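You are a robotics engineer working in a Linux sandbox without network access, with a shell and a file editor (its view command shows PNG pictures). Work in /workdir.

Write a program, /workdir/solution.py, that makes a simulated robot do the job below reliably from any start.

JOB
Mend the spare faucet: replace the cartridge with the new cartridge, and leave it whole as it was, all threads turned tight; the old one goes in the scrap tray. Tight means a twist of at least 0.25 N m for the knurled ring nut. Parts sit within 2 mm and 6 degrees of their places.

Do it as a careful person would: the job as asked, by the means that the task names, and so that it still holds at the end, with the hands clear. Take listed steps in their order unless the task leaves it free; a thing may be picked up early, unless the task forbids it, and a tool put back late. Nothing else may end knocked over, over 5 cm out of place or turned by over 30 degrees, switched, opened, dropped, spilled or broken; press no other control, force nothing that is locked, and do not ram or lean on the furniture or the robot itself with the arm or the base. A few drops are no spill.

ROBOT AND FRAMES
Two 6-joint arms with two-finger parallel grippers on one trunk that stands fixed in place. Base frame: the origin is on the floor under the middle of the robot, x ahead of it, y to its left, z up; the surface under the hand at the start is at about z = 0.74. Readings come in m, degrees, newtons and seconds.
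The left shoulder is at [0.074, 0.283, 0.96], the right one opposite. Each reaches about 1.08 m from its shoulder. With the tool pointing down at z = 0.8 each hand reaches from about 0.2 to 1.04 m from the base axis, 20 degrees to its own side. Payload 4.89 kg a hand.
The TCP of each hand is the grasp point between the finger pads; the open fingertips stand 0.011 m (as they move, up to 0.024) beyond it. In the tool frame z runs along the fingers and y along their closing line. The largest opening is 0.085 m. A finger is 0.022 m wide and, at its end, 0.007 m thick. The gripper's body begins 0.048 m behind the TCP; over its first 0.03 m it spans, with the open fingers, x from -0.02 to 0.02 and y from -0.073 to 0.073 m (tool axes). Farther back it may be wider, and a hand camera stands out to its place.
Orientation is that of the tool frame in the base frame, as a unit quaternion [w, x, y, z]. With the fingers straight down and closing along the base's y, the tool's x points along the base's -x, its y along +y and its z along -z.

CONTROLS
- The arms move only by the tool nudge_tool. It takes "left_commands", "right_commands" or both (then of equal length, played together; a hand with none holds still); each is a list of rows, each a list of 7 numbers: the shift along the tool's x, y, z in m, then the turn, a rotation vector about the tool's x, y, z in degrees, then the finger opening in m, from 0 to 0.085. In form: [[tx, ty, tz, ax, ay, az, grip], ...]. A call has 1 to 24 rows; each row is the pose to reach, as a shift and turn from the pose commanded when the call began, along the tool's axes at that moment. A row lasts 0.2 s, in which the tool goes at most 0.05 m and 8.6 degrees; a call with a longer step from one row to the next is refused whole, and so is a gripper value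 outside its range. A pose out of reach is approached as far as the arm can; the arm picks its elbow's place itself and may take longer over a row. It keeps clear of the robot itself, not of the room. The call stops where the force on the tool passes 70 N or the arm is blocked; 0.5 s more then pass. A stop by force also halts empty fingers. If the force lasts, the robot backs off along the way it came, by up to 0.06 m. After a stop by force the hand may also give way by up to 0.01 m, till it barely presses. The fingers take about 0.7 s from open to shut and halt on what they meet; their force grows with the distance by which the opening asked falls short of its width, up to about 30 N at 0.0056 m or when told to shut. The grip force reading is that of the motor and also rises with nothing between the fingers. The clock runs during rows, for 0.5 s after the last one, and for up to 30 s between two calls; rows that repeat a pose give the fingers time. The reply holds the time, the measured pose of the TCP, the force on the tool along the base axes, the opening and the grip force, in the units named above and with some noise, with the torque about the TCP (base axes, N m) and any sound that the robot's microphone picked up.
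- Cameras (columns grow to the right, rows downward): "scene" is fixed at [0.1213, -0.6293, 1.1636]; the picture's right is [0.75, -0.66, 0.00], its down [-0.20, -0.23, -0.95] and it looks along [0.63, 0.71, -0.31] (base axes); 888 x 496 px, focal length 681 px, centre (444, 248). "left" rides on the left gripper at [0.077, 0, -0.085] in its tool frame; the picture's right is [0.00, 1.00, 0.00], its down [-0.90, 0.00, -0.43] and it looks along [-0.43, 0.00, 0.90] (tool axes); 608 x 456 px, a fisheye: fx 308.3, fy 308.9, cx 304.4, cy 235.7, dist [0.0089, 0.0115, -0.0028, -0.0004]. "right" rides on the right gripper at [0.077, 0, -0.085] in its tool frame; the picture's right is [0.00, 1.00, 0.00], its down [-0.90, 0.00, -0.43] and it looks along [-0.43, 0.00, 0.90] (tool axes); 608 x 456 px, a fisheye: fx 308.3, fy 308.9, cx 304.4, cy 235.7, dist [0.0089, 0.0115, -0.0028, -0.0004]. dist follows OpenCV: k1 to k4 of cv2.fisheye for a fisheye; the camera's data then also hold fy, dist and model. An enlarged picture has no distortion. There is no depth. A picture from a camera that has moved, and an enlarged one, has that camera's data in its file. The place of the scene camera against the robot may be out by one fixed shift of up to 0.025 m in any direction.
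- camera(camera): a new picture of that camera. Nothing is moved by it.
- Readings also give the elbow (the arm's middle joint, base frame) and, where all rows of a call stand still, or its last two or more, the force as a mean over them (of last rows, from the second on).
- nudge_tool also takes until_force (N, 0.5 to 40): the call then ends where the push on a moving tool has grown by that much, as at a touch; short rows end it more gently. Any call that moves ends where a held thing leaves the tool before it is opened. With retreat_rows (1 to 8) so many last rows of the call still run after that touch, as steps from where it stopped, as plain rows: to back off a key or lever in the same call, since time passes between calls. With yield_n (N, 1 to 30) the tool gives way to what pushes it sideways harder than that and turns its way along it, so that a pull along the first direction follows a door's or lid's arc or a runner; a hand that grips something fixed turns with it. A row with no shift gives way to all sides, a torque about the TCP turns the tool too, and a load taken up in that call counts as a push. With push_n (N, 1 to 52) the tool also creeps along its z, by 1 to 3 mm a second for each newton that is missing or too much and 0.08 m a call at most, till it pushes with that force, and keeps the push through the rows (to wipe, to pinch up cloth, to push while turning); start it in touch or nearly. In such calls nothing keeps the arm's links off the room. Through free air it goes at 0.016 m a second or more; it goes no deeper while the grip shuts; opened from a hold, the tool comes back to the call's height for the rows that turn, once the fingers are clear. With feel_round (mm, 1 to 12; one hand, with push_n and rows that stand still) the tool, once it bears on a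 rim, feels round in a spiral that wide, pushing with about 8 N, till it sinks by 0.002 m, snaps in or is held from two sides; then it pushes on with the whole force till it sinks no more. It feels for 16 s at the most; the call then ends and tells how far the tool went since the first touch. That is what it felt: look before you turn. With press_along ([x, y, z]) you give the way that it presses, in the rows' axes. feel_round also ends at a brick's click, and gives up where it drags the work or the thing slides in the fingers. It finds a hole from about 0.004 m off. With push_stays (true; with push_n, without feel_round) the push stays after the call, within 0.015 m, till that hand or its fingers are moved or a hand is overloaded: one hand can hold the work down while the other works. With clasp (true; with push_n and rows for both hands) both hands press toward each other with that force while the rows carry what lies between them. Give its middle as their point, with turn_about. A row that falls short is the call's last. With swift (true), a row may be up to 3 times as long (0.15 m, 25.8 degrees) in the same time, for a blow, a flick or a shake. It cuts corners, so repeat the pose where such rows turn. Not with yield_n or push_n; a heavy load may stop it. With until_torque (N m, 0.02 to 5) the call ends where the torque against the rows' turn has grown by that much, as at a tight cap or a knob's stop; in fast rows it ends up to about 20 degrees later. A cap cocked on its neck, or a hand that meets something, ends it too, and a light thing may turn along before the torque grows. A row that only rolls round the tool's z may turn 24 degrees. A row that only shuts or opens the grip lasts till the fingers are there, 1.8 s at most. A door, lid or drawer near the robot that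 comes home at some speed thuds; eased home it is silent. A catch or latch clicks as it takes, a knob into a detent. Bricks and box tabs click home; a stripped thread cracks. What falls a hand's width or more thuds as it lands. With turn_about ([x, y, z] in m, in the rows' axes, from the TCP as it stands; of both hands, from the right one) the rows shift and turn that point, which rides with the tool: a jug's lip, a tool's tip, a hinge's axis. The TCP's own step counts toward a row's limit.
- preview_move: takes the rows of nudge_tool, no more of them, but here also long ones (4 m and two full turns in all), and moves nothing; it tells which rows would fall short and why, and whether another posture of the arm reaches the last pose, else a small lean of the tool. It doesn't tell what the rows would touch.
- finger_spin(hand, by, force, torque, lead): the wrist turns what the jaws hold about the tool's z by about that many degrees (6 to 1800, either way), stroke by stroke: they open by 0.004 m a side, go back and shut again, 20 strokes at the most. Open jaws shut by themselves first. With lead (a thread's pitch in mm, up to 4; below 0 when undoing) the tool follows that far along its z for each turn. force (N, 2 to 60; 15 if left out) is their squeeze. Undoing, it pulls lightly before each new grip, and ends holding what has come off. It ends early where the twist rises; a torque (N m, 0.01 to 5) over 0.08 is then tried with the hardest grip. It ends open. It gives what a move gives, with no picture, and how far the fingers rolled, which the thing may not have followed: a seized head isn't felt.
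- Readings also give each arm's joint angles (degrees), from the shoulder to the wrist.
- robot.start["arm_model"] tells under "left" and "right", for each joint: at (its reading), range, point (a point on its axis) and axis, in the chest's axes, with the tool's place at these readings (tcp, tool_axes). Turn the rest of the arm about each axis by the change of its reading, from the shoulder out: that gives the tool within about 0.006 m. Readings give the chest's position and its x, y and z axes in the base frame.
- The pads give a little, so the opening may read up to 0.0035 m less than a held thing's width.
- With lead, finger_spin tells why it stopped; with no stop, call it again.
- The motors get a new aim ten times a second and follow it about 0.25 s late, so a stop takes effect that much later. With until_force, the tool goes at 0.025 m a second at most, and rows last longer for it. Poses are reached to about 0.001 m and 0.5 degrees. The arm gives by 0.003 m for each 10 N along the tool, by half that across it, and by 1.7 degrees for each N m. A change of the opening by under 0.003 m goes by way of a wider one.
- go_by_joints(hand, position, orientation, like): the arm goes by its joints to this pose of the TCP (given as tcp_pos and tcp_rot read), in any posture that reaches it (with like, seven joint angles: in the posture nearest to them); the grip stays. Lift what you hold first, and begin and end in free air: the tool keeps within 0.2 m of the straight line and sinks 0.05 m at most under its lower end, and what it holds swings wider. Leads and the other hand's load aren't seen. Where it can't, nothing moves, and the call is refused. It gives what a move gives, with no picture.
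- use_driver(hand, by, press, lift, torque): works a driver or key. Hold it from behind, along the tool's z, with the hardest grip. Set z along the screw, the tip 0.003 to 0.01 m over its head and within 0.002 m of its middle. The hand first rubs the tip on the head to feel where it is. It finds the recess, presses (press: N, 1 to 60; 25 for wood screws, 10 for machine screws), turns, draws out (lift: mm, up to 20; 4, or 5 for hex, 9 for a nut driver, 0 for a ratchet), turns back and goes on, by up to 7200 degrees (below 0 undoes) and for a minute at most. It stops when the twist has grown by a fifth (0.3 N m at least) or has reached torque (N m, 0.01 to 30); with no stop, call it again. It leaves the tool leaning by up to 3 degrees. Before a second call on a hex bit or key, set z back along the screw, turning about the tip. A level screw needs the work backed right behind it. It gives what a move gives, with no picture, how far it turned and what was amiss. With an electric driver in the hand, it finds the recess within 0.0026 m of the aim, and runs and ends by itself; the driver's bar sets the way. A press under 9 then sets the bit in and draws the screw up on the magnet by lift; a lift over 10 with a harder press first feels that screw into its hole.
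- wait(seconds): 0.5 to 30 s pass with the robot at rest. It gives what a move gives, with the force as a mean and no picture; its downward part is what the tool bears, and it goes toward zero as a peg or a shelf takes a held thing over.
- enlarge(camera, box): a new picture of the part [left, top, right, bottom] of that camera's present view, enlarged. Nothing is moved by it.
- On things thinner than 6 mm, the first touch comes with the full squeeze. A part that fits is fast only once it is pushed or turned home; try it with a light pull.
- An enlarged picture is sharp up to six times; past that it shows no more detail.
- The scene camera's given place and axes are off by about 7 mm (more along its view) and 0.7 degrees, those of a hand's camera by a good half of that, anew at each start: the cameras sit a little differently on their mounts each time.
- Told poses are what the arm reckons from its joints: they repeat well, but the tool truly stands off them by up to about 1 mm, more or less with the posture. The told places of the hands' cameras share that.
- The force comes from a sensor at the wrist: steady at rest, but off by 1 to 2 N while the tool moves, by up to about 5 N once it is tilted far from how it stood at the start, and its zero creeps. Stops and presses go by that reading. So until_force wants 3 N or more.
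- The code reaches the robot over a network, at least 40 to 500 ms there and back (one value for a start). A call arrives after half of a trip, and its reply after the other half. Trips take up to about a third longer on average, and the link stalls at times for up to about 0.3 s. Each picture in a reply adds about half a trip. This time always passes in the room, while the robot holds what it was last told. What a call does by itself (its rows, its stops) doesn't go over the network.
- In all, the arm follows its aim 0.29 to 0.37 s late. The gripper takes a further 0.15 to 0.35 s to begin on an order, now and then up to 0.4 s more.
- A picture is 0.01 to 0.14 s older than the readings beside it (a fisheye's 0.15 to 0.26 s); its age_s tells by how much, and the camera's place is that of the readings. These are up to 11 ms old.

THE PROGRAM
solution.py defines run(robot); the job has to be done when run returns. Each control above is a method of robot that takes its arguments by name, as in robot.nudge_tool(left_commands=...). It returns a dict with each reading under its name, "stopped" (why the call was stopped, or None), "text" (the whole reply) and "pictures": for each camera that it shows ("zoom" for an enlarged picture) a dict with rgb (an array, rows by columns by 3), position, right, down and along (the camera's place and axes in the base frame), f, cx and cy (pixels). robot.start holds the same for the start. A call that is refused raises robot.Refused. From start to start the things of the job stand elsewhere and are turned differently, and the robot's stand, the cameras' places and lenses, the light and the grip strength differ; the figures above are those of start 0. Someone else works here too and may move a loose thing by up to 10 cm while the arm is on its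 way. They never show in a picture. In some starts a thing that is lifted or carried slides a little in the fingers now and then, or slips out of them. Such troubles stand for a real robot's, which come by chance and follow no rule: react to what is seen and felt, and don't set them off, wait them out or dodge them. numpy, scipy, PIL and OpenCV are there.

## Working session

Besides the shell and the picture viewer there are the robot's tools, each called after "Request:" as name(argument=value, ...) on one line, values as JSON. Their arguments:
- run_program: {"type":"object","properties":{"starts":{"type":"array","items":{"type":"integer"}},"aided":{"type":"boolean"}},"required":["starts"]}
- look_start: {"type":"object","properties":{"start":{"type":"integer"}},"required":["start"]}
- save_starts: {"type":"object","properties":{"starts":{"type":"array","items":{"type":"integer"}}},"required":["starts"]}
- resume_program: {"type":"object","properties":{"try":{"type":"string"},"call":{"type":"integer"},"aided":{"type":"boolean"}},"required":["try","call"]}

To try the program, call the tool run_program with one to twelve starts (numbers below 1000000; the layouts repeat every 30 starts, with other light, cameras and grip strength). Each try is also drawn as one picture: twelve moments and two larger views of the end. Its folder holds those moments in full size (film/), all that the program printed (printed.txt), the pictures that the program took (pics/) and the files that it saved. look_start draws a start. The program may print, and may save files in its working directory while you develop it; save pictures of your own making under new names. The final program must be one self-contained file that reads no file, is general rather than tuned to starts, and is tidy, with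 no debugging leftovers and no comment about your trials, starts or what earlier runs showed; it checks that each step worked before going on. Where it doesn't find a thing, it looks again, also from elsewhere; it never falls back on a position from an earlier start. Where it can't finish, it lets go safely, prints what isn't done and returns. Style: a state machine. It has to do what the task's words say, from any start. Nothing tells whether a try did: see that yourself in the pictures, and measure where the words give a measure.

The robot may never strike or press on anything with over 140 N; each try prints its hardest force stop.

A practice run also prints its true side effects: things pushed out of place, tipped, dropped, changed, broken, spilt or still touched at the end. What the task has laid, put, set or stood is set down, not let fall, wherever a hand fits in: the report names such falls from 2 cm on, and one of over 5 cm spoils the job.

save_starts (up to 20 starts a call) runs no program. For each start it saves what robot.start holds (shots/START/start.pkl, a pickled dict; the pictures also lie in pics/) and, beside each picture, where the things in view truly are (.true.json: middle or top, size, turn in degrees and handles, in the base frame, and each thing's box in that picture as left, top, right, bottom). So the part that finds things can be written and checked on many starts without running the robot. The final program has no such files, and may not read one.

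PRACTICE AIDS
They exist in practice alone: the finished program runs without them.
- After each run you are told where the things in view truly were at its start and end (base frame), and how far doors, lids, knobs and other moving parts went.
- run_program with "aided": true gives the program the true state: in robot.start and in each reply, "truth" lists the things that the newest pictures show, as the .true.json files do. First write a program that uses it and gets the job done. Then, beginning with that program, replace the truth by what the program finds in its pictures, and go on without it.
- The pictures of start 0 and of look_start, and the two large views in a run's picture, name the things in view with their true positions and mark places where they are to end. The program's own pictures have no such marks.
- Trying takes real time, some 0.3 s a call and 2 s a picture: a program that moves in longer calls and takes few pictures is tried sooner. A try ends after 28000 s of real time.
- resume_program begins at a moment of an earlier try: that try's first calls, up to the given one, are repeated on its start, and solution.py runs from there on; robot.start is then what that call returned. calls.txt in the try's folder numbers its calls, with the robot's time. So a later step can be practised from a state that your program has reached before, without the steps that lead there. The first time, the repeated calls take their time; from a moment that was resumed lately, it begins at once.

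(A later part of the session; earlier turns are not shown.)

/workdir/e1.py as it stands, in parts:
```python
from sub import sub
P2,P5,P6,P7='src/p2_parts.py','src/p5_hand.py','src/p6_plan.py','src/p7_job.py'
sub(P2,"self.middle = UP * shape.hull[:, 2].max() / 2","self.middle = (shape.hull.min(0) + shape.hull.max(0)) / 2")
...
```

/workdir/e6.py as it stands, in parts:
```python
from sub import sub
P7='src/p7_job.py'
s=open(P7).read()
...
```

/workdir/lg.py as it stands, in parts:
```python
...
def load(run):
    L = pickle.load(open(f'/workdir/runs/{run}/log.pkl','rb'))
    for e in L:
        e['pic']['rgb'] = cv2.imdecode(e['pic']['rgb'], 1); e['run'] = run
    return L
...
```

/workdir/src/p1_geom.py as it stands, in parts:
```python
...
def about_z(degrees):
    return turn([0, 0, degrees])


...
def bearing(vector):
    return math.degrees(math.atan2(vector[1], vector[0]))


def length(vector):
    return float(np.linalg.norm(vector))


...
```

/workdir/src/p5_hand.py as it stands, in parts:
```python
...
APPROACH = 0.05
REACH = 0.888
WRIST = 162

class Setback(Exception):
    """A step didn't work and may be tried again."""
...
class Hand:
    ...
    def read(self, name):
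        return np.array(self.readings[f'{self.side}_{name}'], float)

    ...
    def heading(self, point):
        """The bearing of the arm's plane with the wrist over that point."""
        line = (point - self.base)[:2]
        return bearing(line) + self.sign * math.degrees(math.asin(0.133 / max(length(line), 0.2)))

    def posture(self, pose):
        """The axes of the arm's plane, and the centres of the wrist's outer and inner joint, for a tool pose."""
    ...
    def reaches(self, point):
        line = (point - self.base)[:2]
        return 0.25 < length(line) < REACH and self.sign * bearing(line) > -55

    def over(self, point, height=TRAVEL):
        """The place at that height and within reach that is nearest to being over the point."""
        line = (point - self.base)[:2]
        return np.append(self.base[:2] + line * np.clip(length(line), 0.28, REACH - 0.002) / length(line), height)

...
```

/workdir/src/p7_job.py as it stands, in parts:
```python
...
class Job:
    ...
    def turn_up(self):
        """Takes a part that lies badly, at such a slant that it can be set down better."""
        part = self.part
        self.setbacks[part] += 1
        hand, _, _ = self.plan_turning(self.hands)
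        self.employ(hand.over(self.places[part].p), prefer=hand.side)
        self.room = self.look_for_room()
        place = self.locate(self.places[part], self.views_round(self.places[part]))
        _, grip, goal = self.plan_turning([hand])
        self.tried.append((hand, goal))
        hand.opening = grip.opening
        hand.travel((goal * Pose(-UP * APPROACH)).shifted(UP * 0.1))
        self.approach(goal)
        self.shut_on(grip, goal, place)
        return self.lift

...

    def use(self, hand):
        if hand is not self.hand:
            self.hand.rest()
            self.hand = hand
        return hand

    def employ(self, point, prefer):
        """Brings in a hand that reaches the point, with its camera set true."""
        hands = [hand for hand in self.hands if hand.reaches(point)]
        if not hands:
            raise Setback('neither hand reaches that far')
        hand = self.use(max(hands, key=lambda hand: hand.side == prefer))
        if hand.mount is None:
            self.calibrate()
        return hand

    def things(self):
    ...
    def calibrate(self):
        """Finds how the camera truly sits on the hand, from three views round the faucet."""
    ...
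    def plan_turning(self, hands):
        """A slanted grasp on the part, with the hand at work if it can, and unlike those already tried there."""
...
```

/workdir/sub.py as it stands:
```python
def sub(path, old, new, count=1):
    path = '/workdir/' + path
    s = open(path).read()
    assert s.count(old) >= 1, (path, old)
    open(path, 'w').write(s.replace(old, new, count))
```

```bash
cd /workdir && sed -n 371,720p src/p7_job*
```

```text
            for guess in scan(view, shape, rests, shifts, 0.008, 6):
                score, pose = seek([view], shape, turned(guess, (-5, 0, 5)), 0.012, [6, 6, 6, 0, 0, 4], 1)
                if score > 0.5:
                    score, pose = fit_faucet(self.hand.look(pose.carry(shape.hull)), shape, pose, 0.01, doubt=6)
                    if score > 0.55:
                        self.faucet = Pose([pose.p[0], pose.p[1], TABLE], pose.R)
                        return
        raise Unfinished('the faucet is nowhere to be seen')

    def search_tray(self):
        for _ in self.lookouts(LOOKOUTS[2]):
            if self.tray:
                return self.tray
        self.setbacks[OLD] += PATIENCE // 3
        raise Setback('the scrap tray is nowhere to be seen')

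    def calibrate(self):
        """Finds how the camera truly sits on the hand, from three views round the faucet."""
        hand, shape = self.hand, faucet_shape(self.fitted)
        above = hand.over(self.faucet.p, TRAVEL + 0.015)
        hand.travel(tool_pose(above, hand.heading(above)))
        views, seen = [], []
        for angle in (0, 85, -170):
            hand.roll(angle)
            views.append(hand.look(self.faucet.carry(shape.hull)))
            score, pose = fit_faucet(views[-1], shape, self.faucet, 0.025, doubt=8)
            if score < 0.5:
                self.search_faucet()
                raise Setback('the faucet is not where it was')
            seen.append(pose)
        slopes = np.vstack([np.c_[-view.told.R, np.eye(3)[:, :2]] for view in views])
        *shift, x, y = np.linalg.lstsq(slopes, np.concatenate([pose.p - UP * TABLE for pose in seen]), rcond=None)[0]

        def mount(change):
            return Pose(shift + change[:3], turn(change[3:6]))

        def faucet(change):
            return Pose([x + change[6], y + change[7], TABLE], about_z(change[8]) @ seen[0].R)

        change = adjust(lambda c: [(view, view.told * mount(c), shape, faucet(c)) for view in views],
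                        [3 * MM] * 3 + [0.4] * 3 + [3 * MM, 3 * MM, 1], np.array([3, 2.5, 2, 1.5, 1, 0.7, 0.6]) * MM)
        if min(match([view], shape, faucet(change)) for view in views) < SURE:
            raise Setback('the views of the faucet do not agree')
        hand.mount, self.faucet = mount(change), faucet(change)
        hand.roll(hand.wrist(hand.pose) - wrap(self.faucet.yaw - hand.heading(above)))

    def faucet_points(self, cover=None):
        """Points that span the faucet's stem and plate, with the part that may cover it."""
        hull = faucet_shape(self.fitted).hull
        points = self.faucet.carry(hull[hull[:, 0] > -0.086])
        if cover:
            points = np.vstack([points, (self.faucet * cover.seat).carry(cover.shape.hull[::3] * [0.3, 1, 1.5])])
        return points

    def load_points(self):
        hand = self.hand
        hull = hand.grasp.carry(hand.load.shape.hull)
        return hand.pose.carry(np.vstack([hull[np.abs(hull[:, 0]) < 0.045] + [dx, 0, 0] for dx in (-0.008, 0.008)]))

    def see_faucet(self, view, cover=None):
        """Measures the faucet's place anew in that view; tells whether it is still there."""
        hand, screens = self.hand, view.screens
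        if hand.load or cover:
            view.screens = screens + [(hand.load.shape, hand.pose * hand.grasp) if hand.load
                                      else (cover.shape, self.faucet * cover.seat)]
        score, pose = fit_faucet(view, faucet_shape(self.fitted), self.faucet, 0.02)
        view.screens = screens
        if score > SURE:
            self.faucet = Pose([pose.p[0], pose.p[1], TABLE], pose.R)
        return score > SURE

    def over_faucet(self, cover=None):
        """Brings the hand over the faucet, wherever that is now, and gives the picture from there."""
        hand = self.hand
        for _ in range(4):
            above = tool_pose(hand.over(self.faucet.p), self.faucet.yaw + (50 * self.variation() if cover else 0))
            hand.travel(above)
            points = self.faucet_points(cover)
            view = hand.look(np.vstack([points, self.load_points()]) if hand.load else points)
            if not self.see_faucet(view, cover):
                self.search_faucet()
                self.use(hand)
            elif length((self.faucet.p - above.p)[:2]) < 0.006:
                return view
        raise Setback('the hand does not get over the faucet')

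    def seen_on_faucet(self, part):
        """The pose of a part that sits, or lies loose, on top of those that are fitted."""
        self.employ(self.faucet.p, prefer=self.hand.side).opening = part.grip.opening
        views = [self.over_faucet(cover=part)]
        views[0].screens.append((faucet_shape(self.fitted), self.faucet))
        seat = self.faucet * part.seat
        spread = [0.3, 0.3, 2, 1, 1, 2]
        found = seek(views, part.shape, [seat.shifted(UP * rise * MM) for rise in (0, 2, 4, 6)], 0, spread, 3)
        if part.period:
            found = polish(views, part.shape, found, spread, lambda pose: turned(pose, (-2.5, 2.5)))
        if found[0] < 0.75:
            guesses = [seat.shifted(UP * rise, lean) * Pose(R=about_z(yaw))
                       for rise in np.linspace(5 * MM, part.entry + 3 * MM, 4) for yaw in part.yaws(30)
                       for lean in ((0, 0, 0), (12, 0, 0), (-12, 0, 0), (0, 12, 0), (0, -12, 0))]
            found = best([found, fit_part(views, part, guesses, 0.008, tilt=6, tries=6)])
        return found[1] if found[0] > SURE else None

    def see_load(self, view):
        """Measures how the part sits in the fingers, as it may have slid."""
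        hand, part, views = self.hand, self.hand.load, [view]
        tool, spread = hand.pose, [2, 2, 0.7, 1, 2, 3]
        axes = tool.R[:, [0, 2, 1]] * [1, 1, -1]
        pad, known = Pose(UP * 0.012), tool * hand.grasp
        kept = settle(views, part.shape, known, spread, axes=axes)
        guesses = [tool * pad * Pose(R=turn([0, lean, 0])) * pad.inverse() * hand.grasp for lean in range(-24, 25, 6)]
        found = polish(views, part.shape, seek(views, part.shape, guesses, 0.012, spread, 4, axes), spread,
                       restarts(view, part, tool.R[:, 1]), axes)
        score, pose = found if found[0] > kept[0] + 0.03 else kept
        slid = known.inverse() * pose
        if score > 0.55 and (length(slid.p) > 2.5 * MM or length(turn_vector(slid.R)) > 3):
            hand.grasp = tool.inverse() * pose

    def see_scrap(self):
        """Looks whether the old cartridge stands in the scrap tray."""
        self.scrapped, place = False, self.places[OLD]
        hand = self.employ(place.p, prefer='right')
        hand.travel(tool_pose(hand.over(place.p)))
        self.locate(place, [self.look_at(place)])
        self.tray = fit_tray(hand.look()) or self.tray
        self.scrapped = self.in_tray()
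        if not self.scrapped:
            raise Setback('the old cartridge is not in the tray')

    def look_at(self, place):
        """An enlarged view of the part that is thought to be at that place."""
        if self.part in self.fitted:
            return self.hand.look(self.faucet_points())
        hull = place.carry(self.part.shape.hull)
        return self.hand.look(np.vstack([box_round(point, 0.018) for point in hull[::5]]), self.things()[:1])

    def views_round(self, place):
        """Two enlarged views of the part, from either side of it."""
        hand, middle, yaw, views = self.hand, place.carry(self.part.middle), 60 * self.variation(), []
        hand.opening = 0.085
        for side in (hand.sign, -hand.sign):
            post = middle + about_z(yaw) @ [0, 0.07 * side, 0]
            hand.travel(tool_pose(hand.over(post, max(TRAVEL, middle[2] + 0.11)), yaw))
            views.append(hand.look(box_round(middle, self.part.radius + 0.015), self.things()[:1]))
        return views

    def locate(self, place, views):
        """Measures anew the part that is thought to be at that place."""
        part = self.part
        if part in self.fitted:
            if not self.see_faucet(views[0]):
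                self.withdraw()
                self.search_faucet()
                raise Setback('the faucet is not where it was')
            return self.faucet * part.seat
        score, pose = fit_part(views, part, [place], 0.02, tilt=3 * (place.tilt > 3))
        if score < part.sure:
            raise Setback(f'the {part.name} is not where it was')
        self.places[part] = rested(part, pose)
        return self.places[part]

    def likely_places(self, view, hint):
        """Poses in which the part may lie in a lookout's view, the best first; each blob is enlarged for that."""
        part, things = self.part, self.things()
        view.screens += things
        ranked = [(strength - 0.2 * length(point[:2] - hint[:2]) - 0.3 * self.occupied(point), point)
                  for strength, point in blobs(view, things)
                  if sum(length((point - other)[:2]) < 0.03 for other in self.examined) < 2]
        found = []
        for _, point in sorted(ranked, key=lambda pair: -pair[0])[:5]:
            zoom = self.hand.look(box_round(point, max(0.055, 2 * part.radius)), things[:1])
            score, pose = best(fit_rests([zoom], part, part.rests, point, max(0.035, part.radius)))
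            if score > 0.38 and right_colour([zoom], part, pose):
                found.append((score, pose))
                if score > 0.68:
                    break
        return [pose for _, pose in distinct(found, 0.03, 2)]

    def examine(self, guess):
        """The pose of the part if two close views find it near the guess, else None."""
        part = self.part
        nearest = min(self.hands, key=lambda hand: length((guess.p - hand.base)[:2]))
        self.employ(nearest.over(guess.p), prefer=self.hand.side)
        views = self.views_round(guess)
        score, pose = identify(views, part, guess.carry(part.middle), 0.02)
        score *= right_colour(views, part, pose)
        if score < CERTAIN:
            self.examined.append(guess.carry(part.middle))
        return pose if score > (CERTAIN if self.occupied(pose.carry(part.middle)) else part.sure) else None

    def occupied(self, point):
        """Whether another part is known to lie there."""
        return any(np.hypot(*(place.carry(part.shape.hull) - point).T[:2]).min() < 0.015
                   for part, place in self.places.items())

    def on_faucet(self, place):
        return place.p[2] > TABLE + 0.075

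    def in_tray(self):
        if self.tray is None or OLD not in self.places:
            return False
        return bool((np.abs(self.tray.local(self.places[OLD].carry(OLD.middle))[:2]) < [0.055, 0.045]).all())

    # ------------------------------------------------------------ handling

    def obstacles(self):
        """Points on all that is known to stand on the table, but for the part that is being moved."""
        parts = [(part.shape, place) for part, place in self.places.items() if part is not self.part]
        return np.vstack([pose.carry(shape.hull) for shape, pose in self.things() + parts])

    def plan_grasp(self, place):
        """The tool's pose for taking the part from above, or None if it lies badly for that."""
        if self.part in self.fitted:
            return fitting_pose(self.part, place)
        if self.on_faucet(place):
            return plan_from_above(self.hand, self.part, place, np.empty((0, 3)), self.faucet.yaw)
        return plan_from_above(self.hand, self.part, place, self.obstacles(), 40 * self.variation())

    def plan_turning(self, hands):
        """A slanted grasp on the part, with the hand at work if it can, and unlike those already tried there."""
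        def whim(hand, tool):
            repeats = sum(other is hand and length(pose.p - tool.p) < 0.02 and np.trace(pose.R.T @ tool.R) > 2.85
                          for other, pose in self.tried)
            return 15 * (hand is not self.hand) + 50 * repeats

        plan = plan_slanted(hands, self.part, self.places[self.part], self.obstacles(), whim)
        if plan is None:
            raise Setback(f'there is no room to take the {self.part.name}')
        return plan

    def approach(self, goal):
        """Brings the open fingers round the part, feeling for anything in their way."""
        hand, raised = self.hand, goal.shifted(UP * 4 * MM)
        near = raised * Pose(-UP * min(APPROACH, hand.pose.p[2] - raised.p[2]))
        if hand.go(near, step=0.03, touch=6) or hand.go(raised, goal, step=3 * MM, touch=5):
            if length(hand.pose.p - goal.p) > 5 * MM:
                raise Setback(f'the fingers met something on the way to the {self.part.name}')
            hand.sink(-MM)

    def shut_on(self, grip, goal, place):
        """Shuts the fingers on the part, for whose place the tool's goal was planned."""
        hand = self.hand
        hand.fingers(0.0)
        if abs(hand.width - grip.width) > 3.5 * MM:
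            raise Setback(f'the fingers did not shut on the {self.part.name}')
        reached = Pose([goal.p[0], goal.p[1], hand.pose.p[2]], goal.R)
        hand.take(self.part, grip, reached.inverse() * place)
        self.examined = []

    def set_down(self, place):
        """Lowers the held part till the surface at that place bears it, and lets go."""
        hand, part = self.hand, self.part
        goal = place * hand.grasp.inverse()
        hand.travel(goal.shifted(UP * 0.04), self.obstacles())
        touched = (hand.go(goal.shifted(UP * 0.012), step=0.005, touch=5)
                   or hand.go(goal.shifted(-UP * 0.012), step=1.5 * MM, touch=4))
        if not touched or hand.pose.p[2] > goal.p[2] + (0.02 if hand.awkward else 0.009):
            raise Setback(f'the {part.name} did not come to stand')
        self.hints[part] = place.p
        if not hand.awkward:
            self.places[part] = Pose([*(hand.pose * hand.grasp).p[:2], place.p[2]], place.R)
        hand.release()

    def lay_down(self):
        """Lowers the held part onto whatever is under it, and lets go."""
        self.hand.go(self.hand.pose.shifted(UP * (TABLE - self.hand.pose.p[2])), step=3 * MM, touch=4)
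        self.hand.release()

    def slide_in(self, goal):
        """Lowers the held part toward its seat; backs out and tells so if it stays on a rim."""
        hand = self.hand
        start = goal.shifted(UP * (self.part.entry + 7 * MM))
        hand.go(start, step=0.008)
        hand.go(start)
        for _ in range(5):
            hand.go(Pose([*hand.pose.p[:2], goal.p[2] - 3 * MM], goal.R), step=1.5 * MM, touch=4)
            height = hand.pose.p[2]
            if height < goal.p[2] + 3 * MM:
                return True
            hand.sink(4 * MM)
            if hand.pose.p[2] > height - 1.5 * MM:
                break
        hand.go(hand.pose.shifted(UP * (start.p[2] - hand.pose.p[2])), step=2.5 * MM)
        return False

    def break_loose(self):
        """Starts the tight nut slowly, bearing down on it so that the faucet does not turn along."""
        hand = self.hand
        for press in (4 * MM, 7 * MM, 10 * MM):
            hand.sink(press)
            hand.roll(-12, rate=2)
            hand.roll(-6, rate=6)
            loose = abs(hand.twist) < 0.2
            hand.sink(-press)
            if loose:
                break

    def pulls_free(self):
        """Whether the nut follows a light pull; if not, the hand eases off again."""
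        hand, before = self.hand, self.hand.push
        hand.sink(-3 * MM)
        free = hand.push - before > -2.5
        if not free:
            hand.sink(3 * MM)
        return free

    def turn_tight(self):
        """Grips the snug nut hard and turns it by small steps till the twist is well over the least asked."""
        hand = self.hand
        if not self.see_faucet(hand.look(self.faucet_points(NUT)), NUT):
            raise Setback('the faucet is not where it was')
        hand.go(Pose(fitting_pose(NUT, self.faucet * NUT.seat).p, hand.pose.R))
        idle = hand.twist
        hand.fingers(0.0)
        hand.sink(5 * MM)
        most = 0.0
        for _ in range(10):
            hand.roll(3)
            twists = [hand.twist]
            for _ in range(2):
                hand.wait()
                twists.append(hand.twist)
            most = max(most, np.median(twists) - idle)
            if most > TIGHT:
                break
        hand.fingers(0.06)
        hand.sink(-5 * MM)
        return most > 0.33


def run(robot):
    Job(robot).run()
```

```bash
cd /workdir && cat dev.py x_turn.py x_slip.py b0.py b1.py b2.py sh.sh
```

```text
# ======== DEV ONLY
import time as _t, traceback as _tb
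_LOG = open('dev.txt', 'w'); _S = dict(n=0, job=None, truth={}, views=[])
np.set_printoptions(precision=4, suppress=True, linewidth=200)
def _l(*a):
    j = _S['job']; print('%6.1f' % (j.hand.readings['time_s'] if j else 0), *a, file=_LOG, flush=True)
def _ps(p): return '(%.1f %.1f %.1f y%.1f t%.1f)' % (*(p.p * 1000), p.yaw, p.tilt) if isinstance(p, Pose) else str(p)
_TN = {'old cartridge': 'cartridge', 'new cartridge': 'new cartridge', 'ring nut': 'knurled ring nut', 'dome': 'faucet dome', 'lever': 'faucet lever'}
def _tr(part):
    t = _S['truth'].get(_TN[part.name] if part else 'spare faucet')
    return '' if not t else 'T[%s y%s t%s z%s]' % (t['centre'], t['yaw'] + 90, t['tilt'], t['foot_top_z'][0])
def _ov(view, shape, pose, tag):
    im = view.rgb.copy(); P, _, _ = view.edges(shape, pose, 1.5 * MM)
    for u in view.project(pose.carry(P)): cv2.circle(im, tuple(int(c) for c in np.round(u * 16)), 10, (0, 255, 0), -1, cv2.LINE_AA, 4)
    _S['views'].append((getattr(view, 'no', -1), tag, cv2.imencode('.jpg', im)[1]))
def _wrap(owner, name, after):
    f = getattr(owner, name) if owner else globals()[name]
    def g(*a, **k):
        t = _t.process_time(); r = f(*a, **k); after(r, _t.process_time() - t, *a, **k); return r
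    g.__name__ = name
    setattr(owner, name, g) if owner else globals().__setitem__(name, g)
_note = Hand.note
def _n(self, reply):
    for t in reply.get('truth', []):
        if 'centre' in t: _S['truth'][t['name']] = t
    h = [l for l in reply['text'].splitlines() if 'heard' in l]
    if h: _l('   ', h)
    return _note(self, reply)
Hand.note = _n
def _hs(h): return '%s p%s yaw %.1f lean %.0f w %.1f F%s Tz %.2f' % (h.side[0], (h.pose.p * 1000).round(1), tool_yaw(h.pose), length(tool_lean(h.pose)), h.width * 1000, h.read('contact_force'), h.twist)
_wrap(Hand, 'play', lambda r, dt, h, rows, **o: _l('    play', len(rows), o or '', 'STOP' if r else '', _hs(h)))
_PICS = []
def _lk(v, dt, h, pts=None, screens=()):
    v.no = len(_PICS); pic = dict(v.data); pic['rgb'] = cv2.imencode('.png', pic['rgb'])[1]; j = _S['job']
    _PICS.append(dict(tag=_S.get('state'), side=h.side, pose=(h.pose.p, h.pose.R), width=h.width, truth=dict(_S['truth']), pic=pic, mount=h.mount and (h.mount.p, h.mount.R),
                      part=j.part and j.part.name, held=h.load and (h.grasp.p, h.grasp.R), fitted=[p.name for p in j.fitted], faucet=j.faucet and (j.faucet.p, j.faucet.R)))
    _l('  look', v.no, h.side, 'wide' if pts is None else 'zoom')
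_wrap(Hand, 'look', _lk)
_wrap(None, 'fit_faucet', lambda r, dt, v, sh, *a, **k: (_l('  faucet %.2f' % r[0], _ps(r[1]), _tr(None), '%.1fs' % dt), _ov(v, sh, r[1], 'faucet %.2f' % r[0])))
def _mid(p, pose): return 'mid%s' % (pose.carry((p.shape.hull.max(0) + p.shape.hull.min(0)) / 2) * 1000).round(1)
_wrap(None, 'fit_part', lambda r, dt, v, p, *a, **k: (_l('  part', p.name, '%.2f' % r[0], _ps(r[1]), _mid(p, r[1]), _tr(p), '%.1fs' % dt), _ov(v[0], p.shape, r[1], p.name + ' %.2f' % r[0])))
_wrap(None, 'identify', lambda r, dt, v, p, *a, **k: _l('  IDENT', p.name, '%.2f' % r[0], _ps(r[1]), _mid(p, r[1]), _tr(p), '%.1fs' % dt))
_wrap(None, 'fit_rests', lambda r, dt, v, p, *a, **k: len(v) == 1 and (_l('  glance', p.name, '%.2f' % best(r)[0], _ps(best(r)[1]), _tr(p), '%.1fs' % dt), _ov(v[0], p.shape, best(r)[1], 'glance %.2f' % best(r)[0])))
_wrap(None, 'plan_slanted', lambda r, dt, hs, p, place, *a: _l('  PLAN', *([None] if not r else (r[0].side, r[1].point * 1000, r[1].width, 'p', r[2].p.round(3), 'yaw %.0f' % tool_yaw(r[2]), 'lean', tool_lean(r[2]).round(), 'j7 %.0f' % r[0].wrist(r[2]), 'pad', (r[2].local(place.carry(r[1].point)) * 1000).round(),
      'stance %.0f' % p.stances[stance_costs(p, r[1], r[2].inverse() * place).argmin()].tilt)), '%.1fs' % dt))
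_wrap(None, 'plan_place', lambda r, dt, h, *a: _l('  spot', _ps(r), r and tool_lean(r * h.grasp.inverse()).round(), r and 'j7 %.0f' % h.wrist(r * h.grasp.inverse()), '%.1fs' % dt))
_wrap(Hand, 'travel', lambda r, dt, h, g, o=None: o is not None and _l('  carry', _S.get('vias'), '%.1fs' % dt))
_wrap(None, 'way_out', lambda r, dt, *a: _S.get('state') == 'lift' and _l('  WAY', r is not None and (r * 1000).round(), '%.1fs' % dt))
_wrap(Hand, 'rehearse', lambda r, dt, h, *g: _l('  rehearse', r, h.side, g[-2].p.round(2), tool_lean(g[-2]).round()))
_go = Hand.go
def _g(self, *goals, **k):
    _S['vias'] = [self.pose.p.round(2)] + [g.p.round(2) for g in goals]; return _go(self, *goals, **k)
Hand.go = _g
_wrap(None, 'fit_fixture', lambda r, dt, *a: _l('  fixture', _ps(r), '%.1fs' % dt))
_wrap(None, 'fit_tray', lambda r, dt, v: _l('  tray', _ps(r), _S['truth'].get('scrap tray', {}).get('centre')))
_wrap(None, 'warmth', lambda r, dt, *a: _l('  warmth', len(r), len(r) and np.percentile(r, [25, 50, 75]).round(2)))
_wrap(Job, 'see_load', lambda r, dt, j, v: (_l('  load', _ps(j.hand.grasp), 'world', _ps(j.hand.pose * j.hand.grasp), 'match %.2f' % match([v], j.part.shape, j.hand.pose * j.hand.grasp), _tr(j.part), '%.1fs' % dt), _ov(v, j.part.shape, j.hand.pose * j.hand.grasp, 'load')))
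_wrap(Job, 'seen_on_faucet', lambda r, dt, j, p: _l('  on faucet', p.name, r and _ps((j.faucet * p.seat).inverse() * r), _tr(p)))
_wrap(Job, 'calibrate', lambda r, dt, j: _l('  mount', (j.hand.mount.p * 1000).round(1), turn_vector(j.hand.mount.R).round(2), _ps(j.faucet)))
_wrap(Job, 'recover', lambda r, dt, j, tr: _l('TROUBLE', repr(tr), _tr(j.part)))
def _state(name):
    f = getattr(Job, name)
    def g(self):
        _S['state'] = name; _l('STATE', name, self.part and self.part.name); return f(self)
    g.__name__ = name; setattr(Job, name, g)
for _x in 'withdraw look_round choose search grasp turn_up hand_over unscrew lift park scrap fit tighten check inspect finish'.split():
    if hasattr(Job, _x): _state(_x)
def run(robot):
    import pickle
    job = _S['job'] = Job(robot)
    try:
        if 'prepare' in globals(): prepare(job, robot)
        job.run()
    except Exception:
        _l(_tb.format_exc()); print(_tb.format_exc()[-900:])
    finally:
        print('t', job.hand.readings['time_s'], 'cpu %.0f' % _t.process_time())
        pickle.dump(_PICS, open('log.pkl', 'wb')); pickle.dump(_S['views'], open('ov.pkl', 'wb'))


def prepare(job, robot):
    seed = int(abs(robot.start['left_tcp_pos'][0] * 1e4 + robot.start['pictures']['scene']['rgb'][::50, ::50].sum())) + SALT
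    rng = np.random.default_rng(seed)
    todo = {p: DROPS.get(p.name, 0) for p in (LEVER, DOME, NUT)}
    plain_choose, plain_park = job.choose, job.park

    def choose():
        job.room = None
        if job.faucet is None:
            return job.look_round
        for part in todo:
            if part not in job.fitted and job.setbacks[part] < PATIENCE:
                job.part = part
                if part not in job.places:
                    return job.search
                if job.places[part].tilt > 35 or todo[part] or length(job.places[part].p[:2] - job.faucet.p[:2]) < 0.16:
                    return job.grasp
        if not any(n and job.setbacks[p] < PATIENCE for p, n in todo.items()):
            print({p.name: (round(q.tilt), job.setbacks[p]) for p, q in job.places.items()})
            return job.finish
        return plain_choose()

    def park():
        hand, part = job.hand, job.part
        if not todo.get(part) or hand.awkward:
            return plain_park()
        todo[part] -= 1
        job.setbacks[part] = 0
        y, mode = rng.uniform(-0.05, 0.2) * hand.sign, rng.random()
        if part is LEVER and mode < FLIP:
            hand.travel(tool_pose([0.46, y, 0.92], rng.uniform(-25, 25), [-75 * hand.sign, 0, 0]))
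            hand.go(hand.pose.shifted(-UP * 0.095), touch=6, step=0.005)
        else:
            goal = job.faucet.carry([rng.uniform(-0.15, -0.04), rng.uniform(-0.035, 0.035), TRAVEL - TABLE])
            hand.travel(tool_pose(goal, tool_yaw(hand.pose), [*rng.uniform(-6, 6, 2), 0]))
        hand.load = None
        hand.fingers(0.085)
        if length(tool_lean(hand.pose)) > 20:
            hand.go(hand.pose.shifted(UP * max(0, 1.02 - hand.pose.p[2])))
            hand.go(tool_pose(hand.pose.p, tool_yaw(hand.pose)))
        raise Dropped('injected drop of the ' + part.name)
    job.choose, job.park = choose, park


def prepare(job, robot):
    import types
    seed = int(abs(robot.start['left_tcp_pos'][0] * 1e4 + robot.start['pictures']['scene']['rgb'][::50, ::50].sum())) + SALT
    rng = np.random.default_rng(seed)
    todo = {p for p in (LEVER, DOME, NUT, OLD, NEW) if rng.random() < CHANCE.get(p.name, 0)}
    print('drops', sorted(p.name for p in todo))

    def hook(name):
        plain = getattr(job, name)
        def state():
            hand, part = job.hand, job.part
            if part not in todo or hand.awkward:
                return plain()
            todo.remove(part)
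            if rng.random() < FORCED:
                y = rng.uniform(-0.05, 0.2) * hand.sign
                if part is LEVER and rng.random() < 0.4:
                    hand.travel(tool_pose([0.44, y, 0.9], 0, [-75 * hand.sign, 0, 0]))
                    hand.go(hand.pose.shifted(-UP * 0.075), touch=6, step=0.005)
                elif rng.random() < 0.5 or part in (OLD, NEW):
                    hand.travel(tool_pose([0.44, y, 0.9], -90 * hand.sign, [-72 * hand.sign, 0, 0]))
                    hand.go(hand.pose.shifted(-UP * 0.115), touch=6, step=0.005)
                else:
                    hand.travel(tool_pose([0.5, y, 1.0], 0))
                    hand.go(tool_pose([0.53, y, 1.02], 0, [0, 40, 0]))
                    hand.go(tool_pose([0.53, y, 1.02], 0, [0, 112, 0]))
            else:
                goal = np.array([max(0.43, job.faucet.p[0] - 0.21), 0.5 * job.faucet.p[1] + rng.uniform(-0.1, 0.1), TRAVEL])
                if part in (OLD, NEW):
                    goal = np.append(job.faucet.p[:2] + [0, -0.2 if part is OLD else 0.0], TRAVEL)
                hand.travel(tool_pose(hand.pose.p + (goal - hand.pose.p) * rng.uniform(0.0, 1.0), tool_yaw(hand.pose)))
            hand.load = None
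            hand.fingers(0.085)
            if length(tool_lean(hand.pose)) > 10:
                hand.go(hand.pose.shifted(UP * max(0, 1.02 - hand.pose.p[2])))
                hand.go(tool_pose(hand.pose.p, tool_yaw(hand.pose)))
            raise Dropped('injected drop of the ' + part.name)
        state.__name__ = name
        setattr(job, name, state)
    for name in ('park', 'scrap', 'fit'):
        hook(name)
exec(open('/workdir/dv.py').read())
import re
out=[]; gl=[]
for d in sorted(glob.glob('/workdir/runs/02[5-9]_*')+glob.glob('/workdir/runs/03*')):
    run=d.split('/')[-1]
    try: lines=open(d+'/dev.txt').read().splitlines(); L=pickle.load(open(d+'/log.pkl','rb'))
    except Exception: continue
    last=None
    for l in lines:
        m=re.search(r'look (\d+)',l)
        if m: last=int(m.group(1))
        m=re.search(r'(IDENT|glance) (.*?) (-?0\.\d+) .*T\[\[(.*?)\]',l)
        if m:
            ks=(last-1,last) if m[1]=='IDENT' else (last,)
            es=[L[k] for k in ks]; p=PARTS[m[2]]
            # centre of attention: where the optical axes meet z=.76
            pts=[]
            for e in es:
                pic=e['pic']; n=cv2.imdecode(pic['rgb'],1).shape
                v=View(dict(pic,rgb=np.zeros(n,np.uint8)),Pose(*e['mount']) if e['mount'] else None)
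                ray=v.camera.R@[(n[1]/2-v.centre[0])/v.focal[0],(n[0]/2-v.centre[1])/v.focal[1],1]
                pts.append(v.camera.p+ray*(0.76-v.camera.p[2])/ray[2])
            t=es[-1]['truth'][TN[p.name]]
            (out if m[1]=='IDENT' else gl).append(dict(run=run,no=last,part=p.name,es=es,point=np.mean(pts,0),truth=t,old=float(m[3]),true=bool(np.linalg.norm((np.mean(pts,0)-t['centre'])[:2])<(0.03 if m[1]=='IDENT' else 0.06 if p is LEVER else 0.04))))
import collections
print(collections.Counter((c['part'],c['true']) for c in out)); print(collections.Counter((c['part'],c['true']) for c in gl))
rng=np.random.default_rng(0)
keep=[c for c in out if c['true'] or c['old']>0.5 or rng.random()<0.15]
pickle.dump(keep,open('ident.pkl','wb')); pickle.dump([c for c in gl if c['true']],open('glance.pkl','wb'))
print(len(keep)); 
for c in keep:
    if c['true'] and c['old']<0.78: print(c['run'],c['no'],c['part'],c['old'],c['truth']['tilt'],(c['point']-c['truth']['centre']).round(3))
exec(open('/workdir/dv.py').read())
def views(c):
    V=[]
    for e in c['es']:
        e=dict(e,pic=dict(e['pic'],rgb=cv2.imdecode(e['pic']['rgb'],1))); v=mkview(e)
        v.screens.append((faucet_shape([PARTS[n] for n in e['fitted']]),Pose(*e['faucet']))); V.append(v)
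    return V
exec(open('/workdir/b1.py').read())
C=[c for c in pickle.load(open('ident.pkl','rb')) if c['true'] and c['old']<0.7 and c['run'][:3]=='031']
ims=[]
for c in C:
    if (c['run'][-2:],c['no']) not in (('91',31),('91',37),('95',71),('95',87),('95',167),('03',25),('03',30),('90',28)): continue
    V=views(c); p=PARTS[c['part']]; t=np.array(c['truth']['centre'])
    G=[r.shifted(t-r.carry(p.middle)) for r in p.rests if abs(r.tilt-c['truth']['tilt'])<20]
    f=seek(V,p.shape,G,0.004,[5,5,5,8,8,8],12); g=fit_part(V,p,[f[1]],0,tilt=5)
    print(c['run'],c['no'],c['part'],c['old'],'oracle %.2f %.2f'%(f[0],g[0]),[round(settle([v],p.shape,g[1],[1.5,1.5,0,0,0,0])[0],2) for v in V],((g[1].carry(p.middle)-t)*1000).round(1),'t%.0f'%g[1].tilt, V[0].rgb.shape, 'px/mm %.1f'%(V[0].scale(t)/1000))
    ims+=[(f"{c['run'][-3:]} {c['no']} {g[0]:.2f}",overlay(v,[(p.shape,g[1])],1.5*MM)) for v in V]
lg.sheet(ims,4,440)
#!/bin/sh
# sh.sh RUN [from] [to]  : compact log
awk -v a=${2:-0} -v b=${3:-1e9} '$1+0>=a && $1+0<=b' /workdir/runs/$1/dev.txt | grep -v "play\|look \|warmth\|STATE choose\|STATE withdraw" | cut -c1-${W:-190}
```

```bash
cd /workdir && cat > e7.py <<'EOF'
from sub import sub
sub('src/p5_hand.py', '''        line = (point - self.base)[:2]
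        return np.append(self.base[:2] + line * np.clip(length(line), 0.28, REACH - 0.002) / length(line), height)
''', '''        line = (point - self.base)[:2]
        toward = about_z(self.sign * max(self.sign * bearing(line), 1 - ACROSS))[:2, 0]
        return np.append(self.base[:2] + toward * np.clip(line @ toward, 0.28, REACH - 0.002), height)
''')
sub('src/p5_hand.py', 'self.sign * bearing(line) > -55', 'self.sign * bearing(line) > -ACROSS')
sub('src/p5_hand.py', 'REACH = 0.888\n', 'REACH, ACROSS = 0.888, 55\n')
sub('src/p7_job.py', '''        hand, _, _ = self.plan_turning(self.hands)
        self.employ(hand.over(self.places[part].p), prefer=hand.side)
''', '''        hand = self.ready(self.plan_turning(self.hands)[0])
''')
sub('src/p7_job.py', '''    def employ(self, point, prefer):
        """Brings in a hand that reaches the point, with its camera set true."""
        hands = [hand for hand in self.hands if hand.reaches(point)]
        if not hands:
            raise Setback('neither hand reaches that far')
        hand = self.use(max(hands, key=lambda hand: hand.side == prefer))
        if hand.mount is None:
            self.calibrate()
        return hand
''', '''    def ready(self, hand):
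        """Brings in that hand, with its camera set true."""
        if self.use(hand).mount is None:
            self.calibrate()
        return hand

    def employ(self, point, prefer):
        """Brings in a hand that reaches the point."""
        hands = [hand for hand in self.hands if hand.reaches(point)]
        if not hands:
            raise Setback('neither hand reaches that far')
        return self.ready(max(hands, key=lambda hand: hand.side == prefer))
''')
sub('src/p7_job.py', '''    def use(self, hand):
''', '''    def use(self, hand):
        """Makes way for that hand by taking the other one aside."""
''')
EOF
python3 e7.py && ./build.sh dev.py && cat dv.py && for r in runs/031_*; do echo $r; grep -c "neither" $r/dev.txt; done; grep -B6 "neither" runs/031_*91/dev.txt | grep -v play | head -30
```

```text
1910 solution.py
import glob,sys,pickle,time
for f in sorted(glob.glob('/workdir/src/p[1-6]_*.py')): exec(compile(open(f).read(),f,'exec'))
import lg
np.set_printoptions(precision=4, suppress=True, linewidth=200)
TN = {'old cartridge': 'cartridge', 'new cartridge': 'new cartridge', 'ring nut': 'knurled ring nut', 'dome': 'faucet dome', 'lever': 'faucet lever'}
PARTS={p.name:p for p in (OLD,NEW,NUT,DOME,LEVER)}
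def mkview(e,mount=None):
    if mount is None and e['mount']: mount=Pose(*e['mount'])
    return View(e['pic'],mount,[(Shape(*[Block(*s,'none') for s in finger_blocks(e['width'])]),Pose(*e['pose']))])
def overlay(v,items,sp=1.0*MM,img=None):
    im=(v.rgb.copy() if img is None else img)
    for sh,po in items:
        P,_,_=v.edges(sh,po,sp)
        for u in v.project(po.carry(P)):
            cv2.circle(im,tuple(np.round(u*16).astype(int)),12,(0,255,0),-1,cv2.LINE_AA,4)
    return im
def tfaucet(T):
    t=T['spare faucet']; y=t['yaw']+90
    return Pose([*(np.array(t['centre'][:2])+0.0425*about_z(y)[:2,0]),TABLE],about_z(y))
def cases(runs):
    """(run, part, truth, wide views, close views)"""
    for run in runs:
        L=lg.load(run)
        for name in TN:
            w=[e for e in L if e['part']==name and e['tag']=='drop']; c=[e for e in L if e['part']==name and e['tag']=='close']
            if len(c)==3: yield run,PARTS[name],c[-1]['truth'][TN[name]],w,c
R23=['023_start%d'%i for i in range(60,72)]
runs/031_start102
0
runs/031_start103
4
runs/031_start104
2
runs/031_start90
0
runs/031_start91
15
runs/031_start95
0
 567.6   look 82 right zoom
 571.0   look 83 right zoom
 571.0   part dome 0.31 (226.3 -275.8 776.7 y-155.1 t114.0) mid[ 241.2 -276.7  770.1] T[[0.721, 0.13, 0.767] y260.0 t90 z0.739] 0.2s
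 571.0   IDENT dome 0.31 (226.3 -275.8 776.7 y-155.1 t114.0) mid[ 241.2 -276.7  770.1] T[[0.721, 0.13, 0.767] y260.0 t90 z0.739] 7.7s
 571.0 TROUBLE Setback('neither hand reaches that far') T[[0.721, 0.13, 0.767] y260.0 t90 z0.739]
--
 891.1   look 136 right zoom
 894.8   look 137 right zoom
 894.8   part dome 0.30 (220.4 -256.6 765.6 y-122.9 t68.3) mid[ 220.5 -271.8  771.6] T[[0.721, 0.13, 0.767] y260.0 t90 z0.739] 0.2s
 894.8   IDENT dome 0.39 (220.4 -256.2 765.9 y-124.0 t69.2) mid[ 220.5 -271.5  771.7] T[[0.721, 0.13, 0.767] y260.0 t90 z0.739] 8.4s
 894.8 TROUBLE Setback('neither hand reaches that far') T[[0.721, 0.13, 0.767] y260.0 t90 z0.739]
--
 970.3   look 150 left zoom
 970.3   glance dome 0.39 (324.3 294.0 772.7 y-179.5 t89.8) T[[0.721, 0.13, 0.767] y260.0 t90 z0.739] 1.0s
 972.9   look 151 left zoom
 972.9   glance dome 0.40 (280.2 84.2 772.4 y-45.9 t89.2) T[[0.721, 0.13, 0.767] y260.0 t90 z0.739] 1.0s
 975.6   look 152 left zoom
 975.6   glance dome 0.26 (434.7 -30.2 772.5 y-89.2 t88.2) T[[0.721, 0.13, 0.767] y260.0 t90 z0.739] 1.0s
 975.6 TROUBLE Setback('neither hand reaches that far') T[[0.721, 0.13, 0.767] y260.0 t90 z0.739]
--
1023.2   look 163 left zoom
1023.2   glance dome 0.48 (297.7 61.1 765.9 y-44.7 t94.0) T[[0.721, 0.13, 0.767] y260.0 t90 z0.739] 0.9s
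1025.8   look 164 left zoom
1025.8   glance dome 0.37 (325.7 232.2 778.1 y0.1 t91.1) T[[0.721, 0.13, 0.767] y260.0 t90 z0.739] 0.8s
1028.4   look 165 left zoom
1028.4   glance dome 0.40 (262.2 264.0 766.3 y89.7 t86.0) T[[0.721, 0.13, 0.767] y260.0 t90 z0.739] 1.0s
1028.4 TROUBLE Setback('neither hand reaches that far') T[[0.721, 0.13, 0.767] y260.0 t90 z0.739]
--
1094.4   look 179 left zoom
1094.4   glance dome 0.38 (325.0 291.7 778.4 y-179.4 t89.7) T[[0.721, 0.13, 0.767] y260.0 t90 z0.739] 1.1s
```

```bash
cd /workdir && ls shots | head -40; python3 - <<'EOF'
import json,glob
f=sorted(glob.glob('/workdir/shots/*/pics/*scene*.true.json'))
print(len(f), f[:2])
print(json.dumps(json.load(open(f[0])))[:2500])
EOF
```

```text
0
1
10
11
12
13
14
15
16
17
18
19
2
3
4
5
6
7
8
9
20 ['/workdir/shots/0/pics/000_scene.true.json', '/workdir/shots/1/pics/000_scene.true.json']
{"time_s": 0.0, "things": [{"name": "spare faucet", "centre": [0.723, 0.088, 0.796], "size": [0.17, 0.175, 0.112], "yaw": -62.0, "tilt": 0, "foot_top_z": [0.74, 0.852], "box": [358, 266, 492, 355]}, {"name": "new cartridge", "centre": [0.67, 0.293, 0.779], "size": [0.04, 0.035, 0.07], "yaw": -26.0, "tilt": 0, "foot_top_z": [0.744, 0.814], "box": [305, 263, 330, 307]}, {"name": "faucet dome", "centre": [0.761, 0.108, 0.857], "size": [0.052, 0.052, 0.033], "yaw": -62.0, "tilt": 0, "foot_top_z": [0.84, 0.873], "box": [414, 244, 450, 271]}, {"name": "faucet lever", "centre": [0.731, 0.093, 0.889], "size": [0.044, 0.11, 0.022], "yaw": -62.0, "tilt": 0, "foot_top_z": [0.878, 0.9], "box": [404, 224, 447, 250]}, {"name": "scrap tray", "top": [0.728, -0.297, 0.744], "size": [0.124, 0.104], "yaw": -87.0}, {"name": "parts tray", "centre": [0.684, 0.366, 0.746], "size": [0.26, 0.33, 0.013], "yaw": -95.0, "tilt": 0, "foot_top_z":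 [0.74, 0.753], "box": [185, 251, 414, 338]}, {"name": "scrap tray", "centre": [0.728, -0.297, 0.75], "size": [0.13, 0.11, 0.02], "yaw": -87.0, "tilt": 0, "foot_top_z": [0.74, 0.76], "box": [575, 397, 725, 492]}]}
```

```bash
cd /workdir && cat lg.py ov.py; grep "wide" runs/031_start91/dev.txt | head -30 | tr '\n' ';'
```

```text
import pickle, cv2, numpy as np, glob
from PIL import Image, ImageDraw
def load(run):
    L = pickle.load(open(f'/workdir/runs/{run}/log.pkl','rb'))
    for e in L:
        e['pic']['rgb'] = cv2.imdecode(e['pic']['rgb'], 1); e['run'] = run
    return L
def sheet(items, cols, w, out='/workdir/pics/m.png'):
    ims=[]
    for lab, a in items:
        i=Image.fromarray(a); i=i.resize((w,int(i.height*w/i.width)),Image.LANCZOS); ImageDraw.Draw(i).text((3,3),str(lab),fill=(255,255,0)); ims.append(i)
    rows=[ims[i:i+cols] for i in range(0,len(ims),cols)]
    M=Image.new('RGB',(cols*w,sum(max(i.height for i in r) for r in rows))); y=0
    for r in rows:
        for k,i in enumerate(r): M.paste(i,(k*w,y))
        y+=max(i.height for i in r)
    M.save(out)
import sys,pickle,cv2,lg
run=sys.argv[1]; V=pickle.load(open(f'/workdir/runs/{run}/ov.pkl','rb')); L=lg.load(run)
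want=[int(x) for x in sys.argv[2].split(',')]; ims=[]
for n in want:
    o=[v for v in V if v[0]==n]
    ims.append((f'{n} {o[-1][1]}',cv2.imdecode(o[-1][2],1)) if o and len(sys.argv)<4 else (n,L[n]['pic']['rgb']))
lg.sheet(ims,min(4,len(ims)),440)
   5.7   look 0 left wide;   9.7   look 1 left wide;  78.8   look 8 left wide; 150.5   look 14 left wide; 203.6   look 20 left wide; 253.4   look 26 left wide; 301.1   look 34 left wide; 328.9   look 38 right wide; 374.0   look 45 left wide; 419.7   look 53 left wide; 473.1   look 63 right wide; 516.0   look 71 right wide; 546.0   look 76 left wide; 586.5   look 84 left wide; 611.8   look 88 left wide; 651.3   look 96 right wide; 682.0   look 100 left wide; 733.0   look 108 left wide; 792.0   look 118 right wide; 837.7   look 125 right wide; 868.5   look 130 left wide; 911.7   look 138 left wide; 917.2   look 139 left wide; 951.6   look 146 right wide; 960.1   look 147 left wide; 965.1   look 148 left wide; 980.5   look 153 left wide; 985.1   look 154 left wide;1002.4   look 158 right wide;1010.4   look 159 left wide;
```

```bash
cd /workdir && python3 ov.py 031_start91 34,38,45,53,63,71,76,84,88,96,100,108 raw
```

```text
(no output)
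```

View /workdir/pics/m.png

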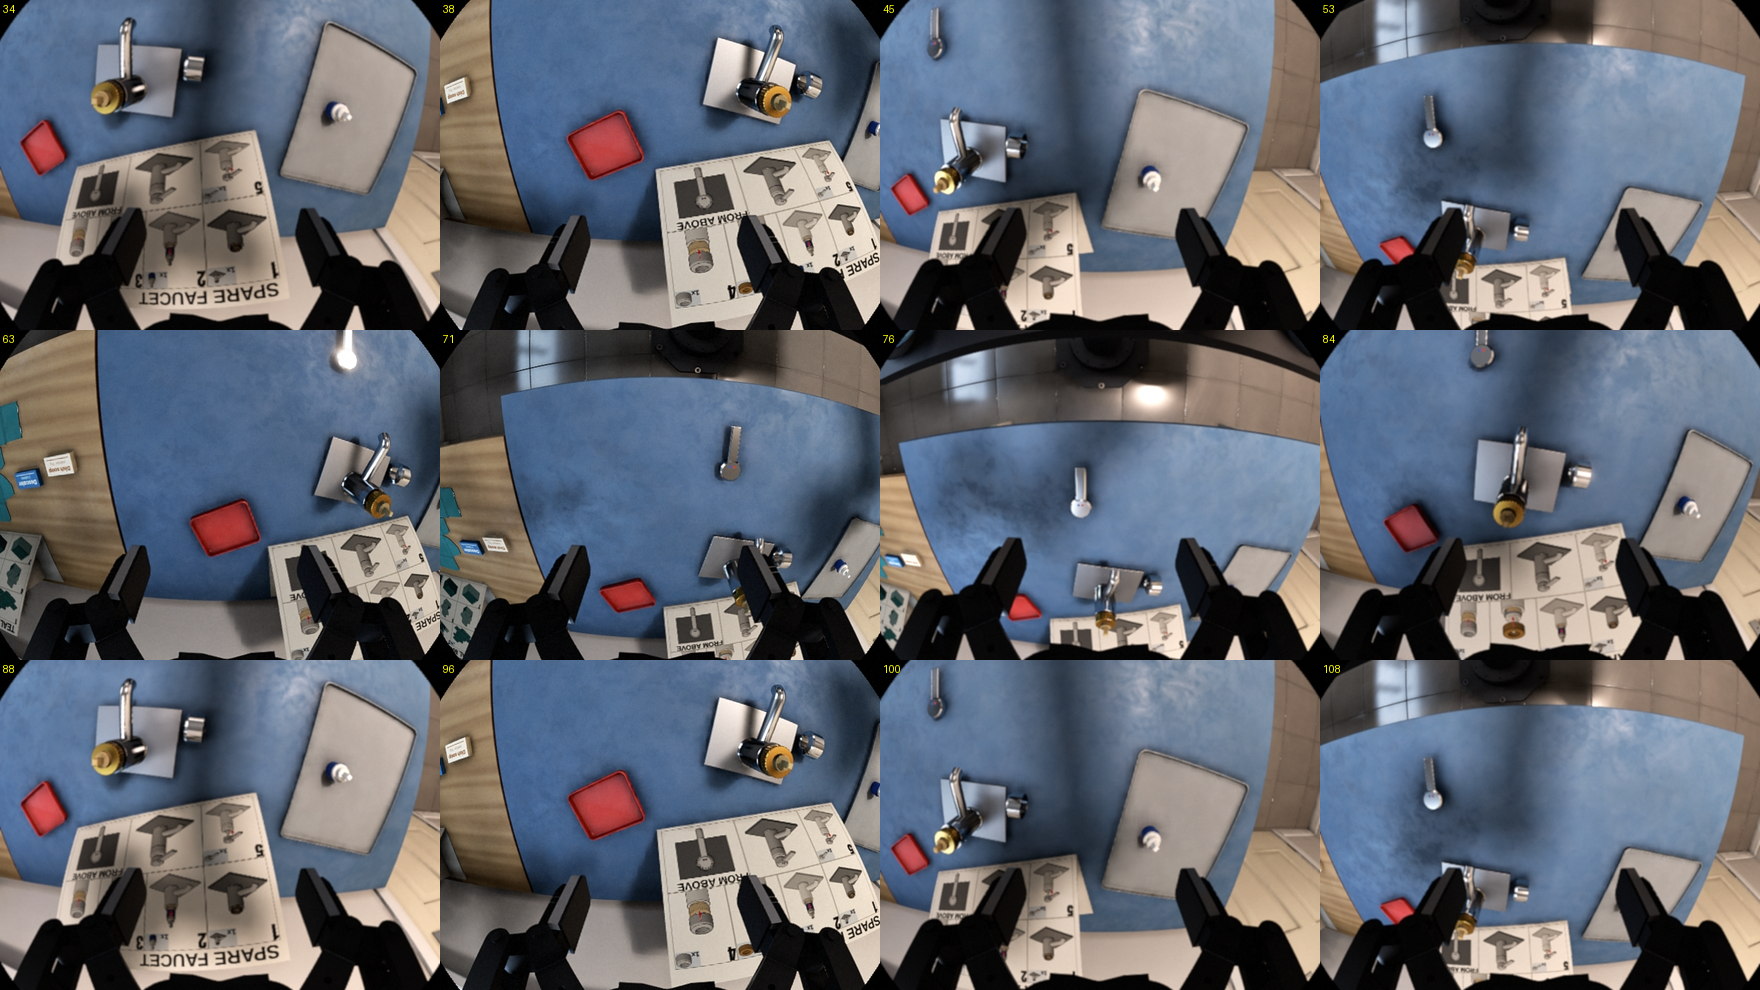

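```bash
cd /workdir && cat > b3.py <<'EOF'
exec(open('/workdir/b1.py').read())
C=[c for c in pickle.load(open('ident.pkl','rb')) if c['true'] and c['old']<0.72]
print(len(C))
for c in C:
    print(c['run'],c['no'],c['part'],c['old'],c['truth']['tilt'],c['truth']['yaw'],((c['point']-c['truth']['centre'])*1000).round(0), c['truth']['centre'])
EOF
python3 b3.py
```

```text
23
027_start76 59 dome 0.66 0 66.0 [-12.  -2.   3.] [0.4, -0.02, 0.757]
031_start103 13 lever 0.68 0 -113.0 [ -8. -19.   9.] [0.443, 0.163, 0.751]
031_start103 25 lever 0.6 0 -96.0 [ -8. -21.   9.] [0.631, 0.205, 0.751]
031_start103 30 lever 0.49 0 -96.0 [ -7. -22.   9.] [0.631, 0.205, 0.751]
031_start103 32 lever 0.67 0 -96.0 [ -5. -21.   9.] [0.631, 0.205, 0.751]
031_start103 49 lever 0.66 0 -96.0 [ -6. -18.   9.] [0.631, 0.205, 0.751]
031_start103 53 lever 0.66 0 -96.0 [ -7. -19.   9.] [0.631, 0.205, 0.751]
031_start103 82 lever 0.68 0 -96.0 [ -3. -17.   9.] [0.631, 0.205, 0.751]
031_start103 93 lever 0.65 0 -96.0 [ -4. -18.   9.] [0.631, 0.205, 0.751]
031_start103 107 lever 0.7 0 -96.0 [ -8. -21.   9.] [0.631, 0.205, 0.751]
031_start90 28 lever 0.6 89 167.0 [-19.   1.   3.] [0.795, -0.049, 0.757]
031_start90 76 lever 0.7 89 167.0 [ -9. -25.   3.] [0.795, -0.049, 0.757]
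031_start91 31 dome 0.51 90 170.0 [  1. -15.  -7.] [0.721, 0.13, 0.767]
031_start91 37 dome 0.51 90 170.0 [ -6. -10.  -7.] [0.721, 0.13, 0.767]
031_start95 71 dome 0.48 90 50.0 [ -4. -12.  -7.] [0.482, -0.038, 0.767]
031_start95 87 dome 0.43 90 50.0 [-1.  9. -7.] [0.482, -0.038, 0.767]
031_start95 95 dome 0.42 90 50.0 [ 2.  6. -7.] [0.482, -0.038, 0.767]
031_start95 167 dome 0.39 90 50.0 [ -4. -15.  -7.] [0.482, -0.038, 0.767]
031_start95 181 dome 0.42 90 50.0 [-2.  8. -7.] [0.482, -0.038, 0.767]
031_start95 189 dome 0.43 90 50.0 [ 0.  9. -7.] [0.482, -0.038, 0.767]
031_start95 261 dome 0.39 90 50.0 [ -4. -11.  -7.] [0.482, -0.038, 0.767]
031_start95 273 dome 0.4 90 50.0 [-2.  8. -7.] [0.482, -0.038, 0.767]
031_start95 283 dome 0.42 90 50.0 [ 2.  6. -7.] [0.482, -0.038, 0.767]
```

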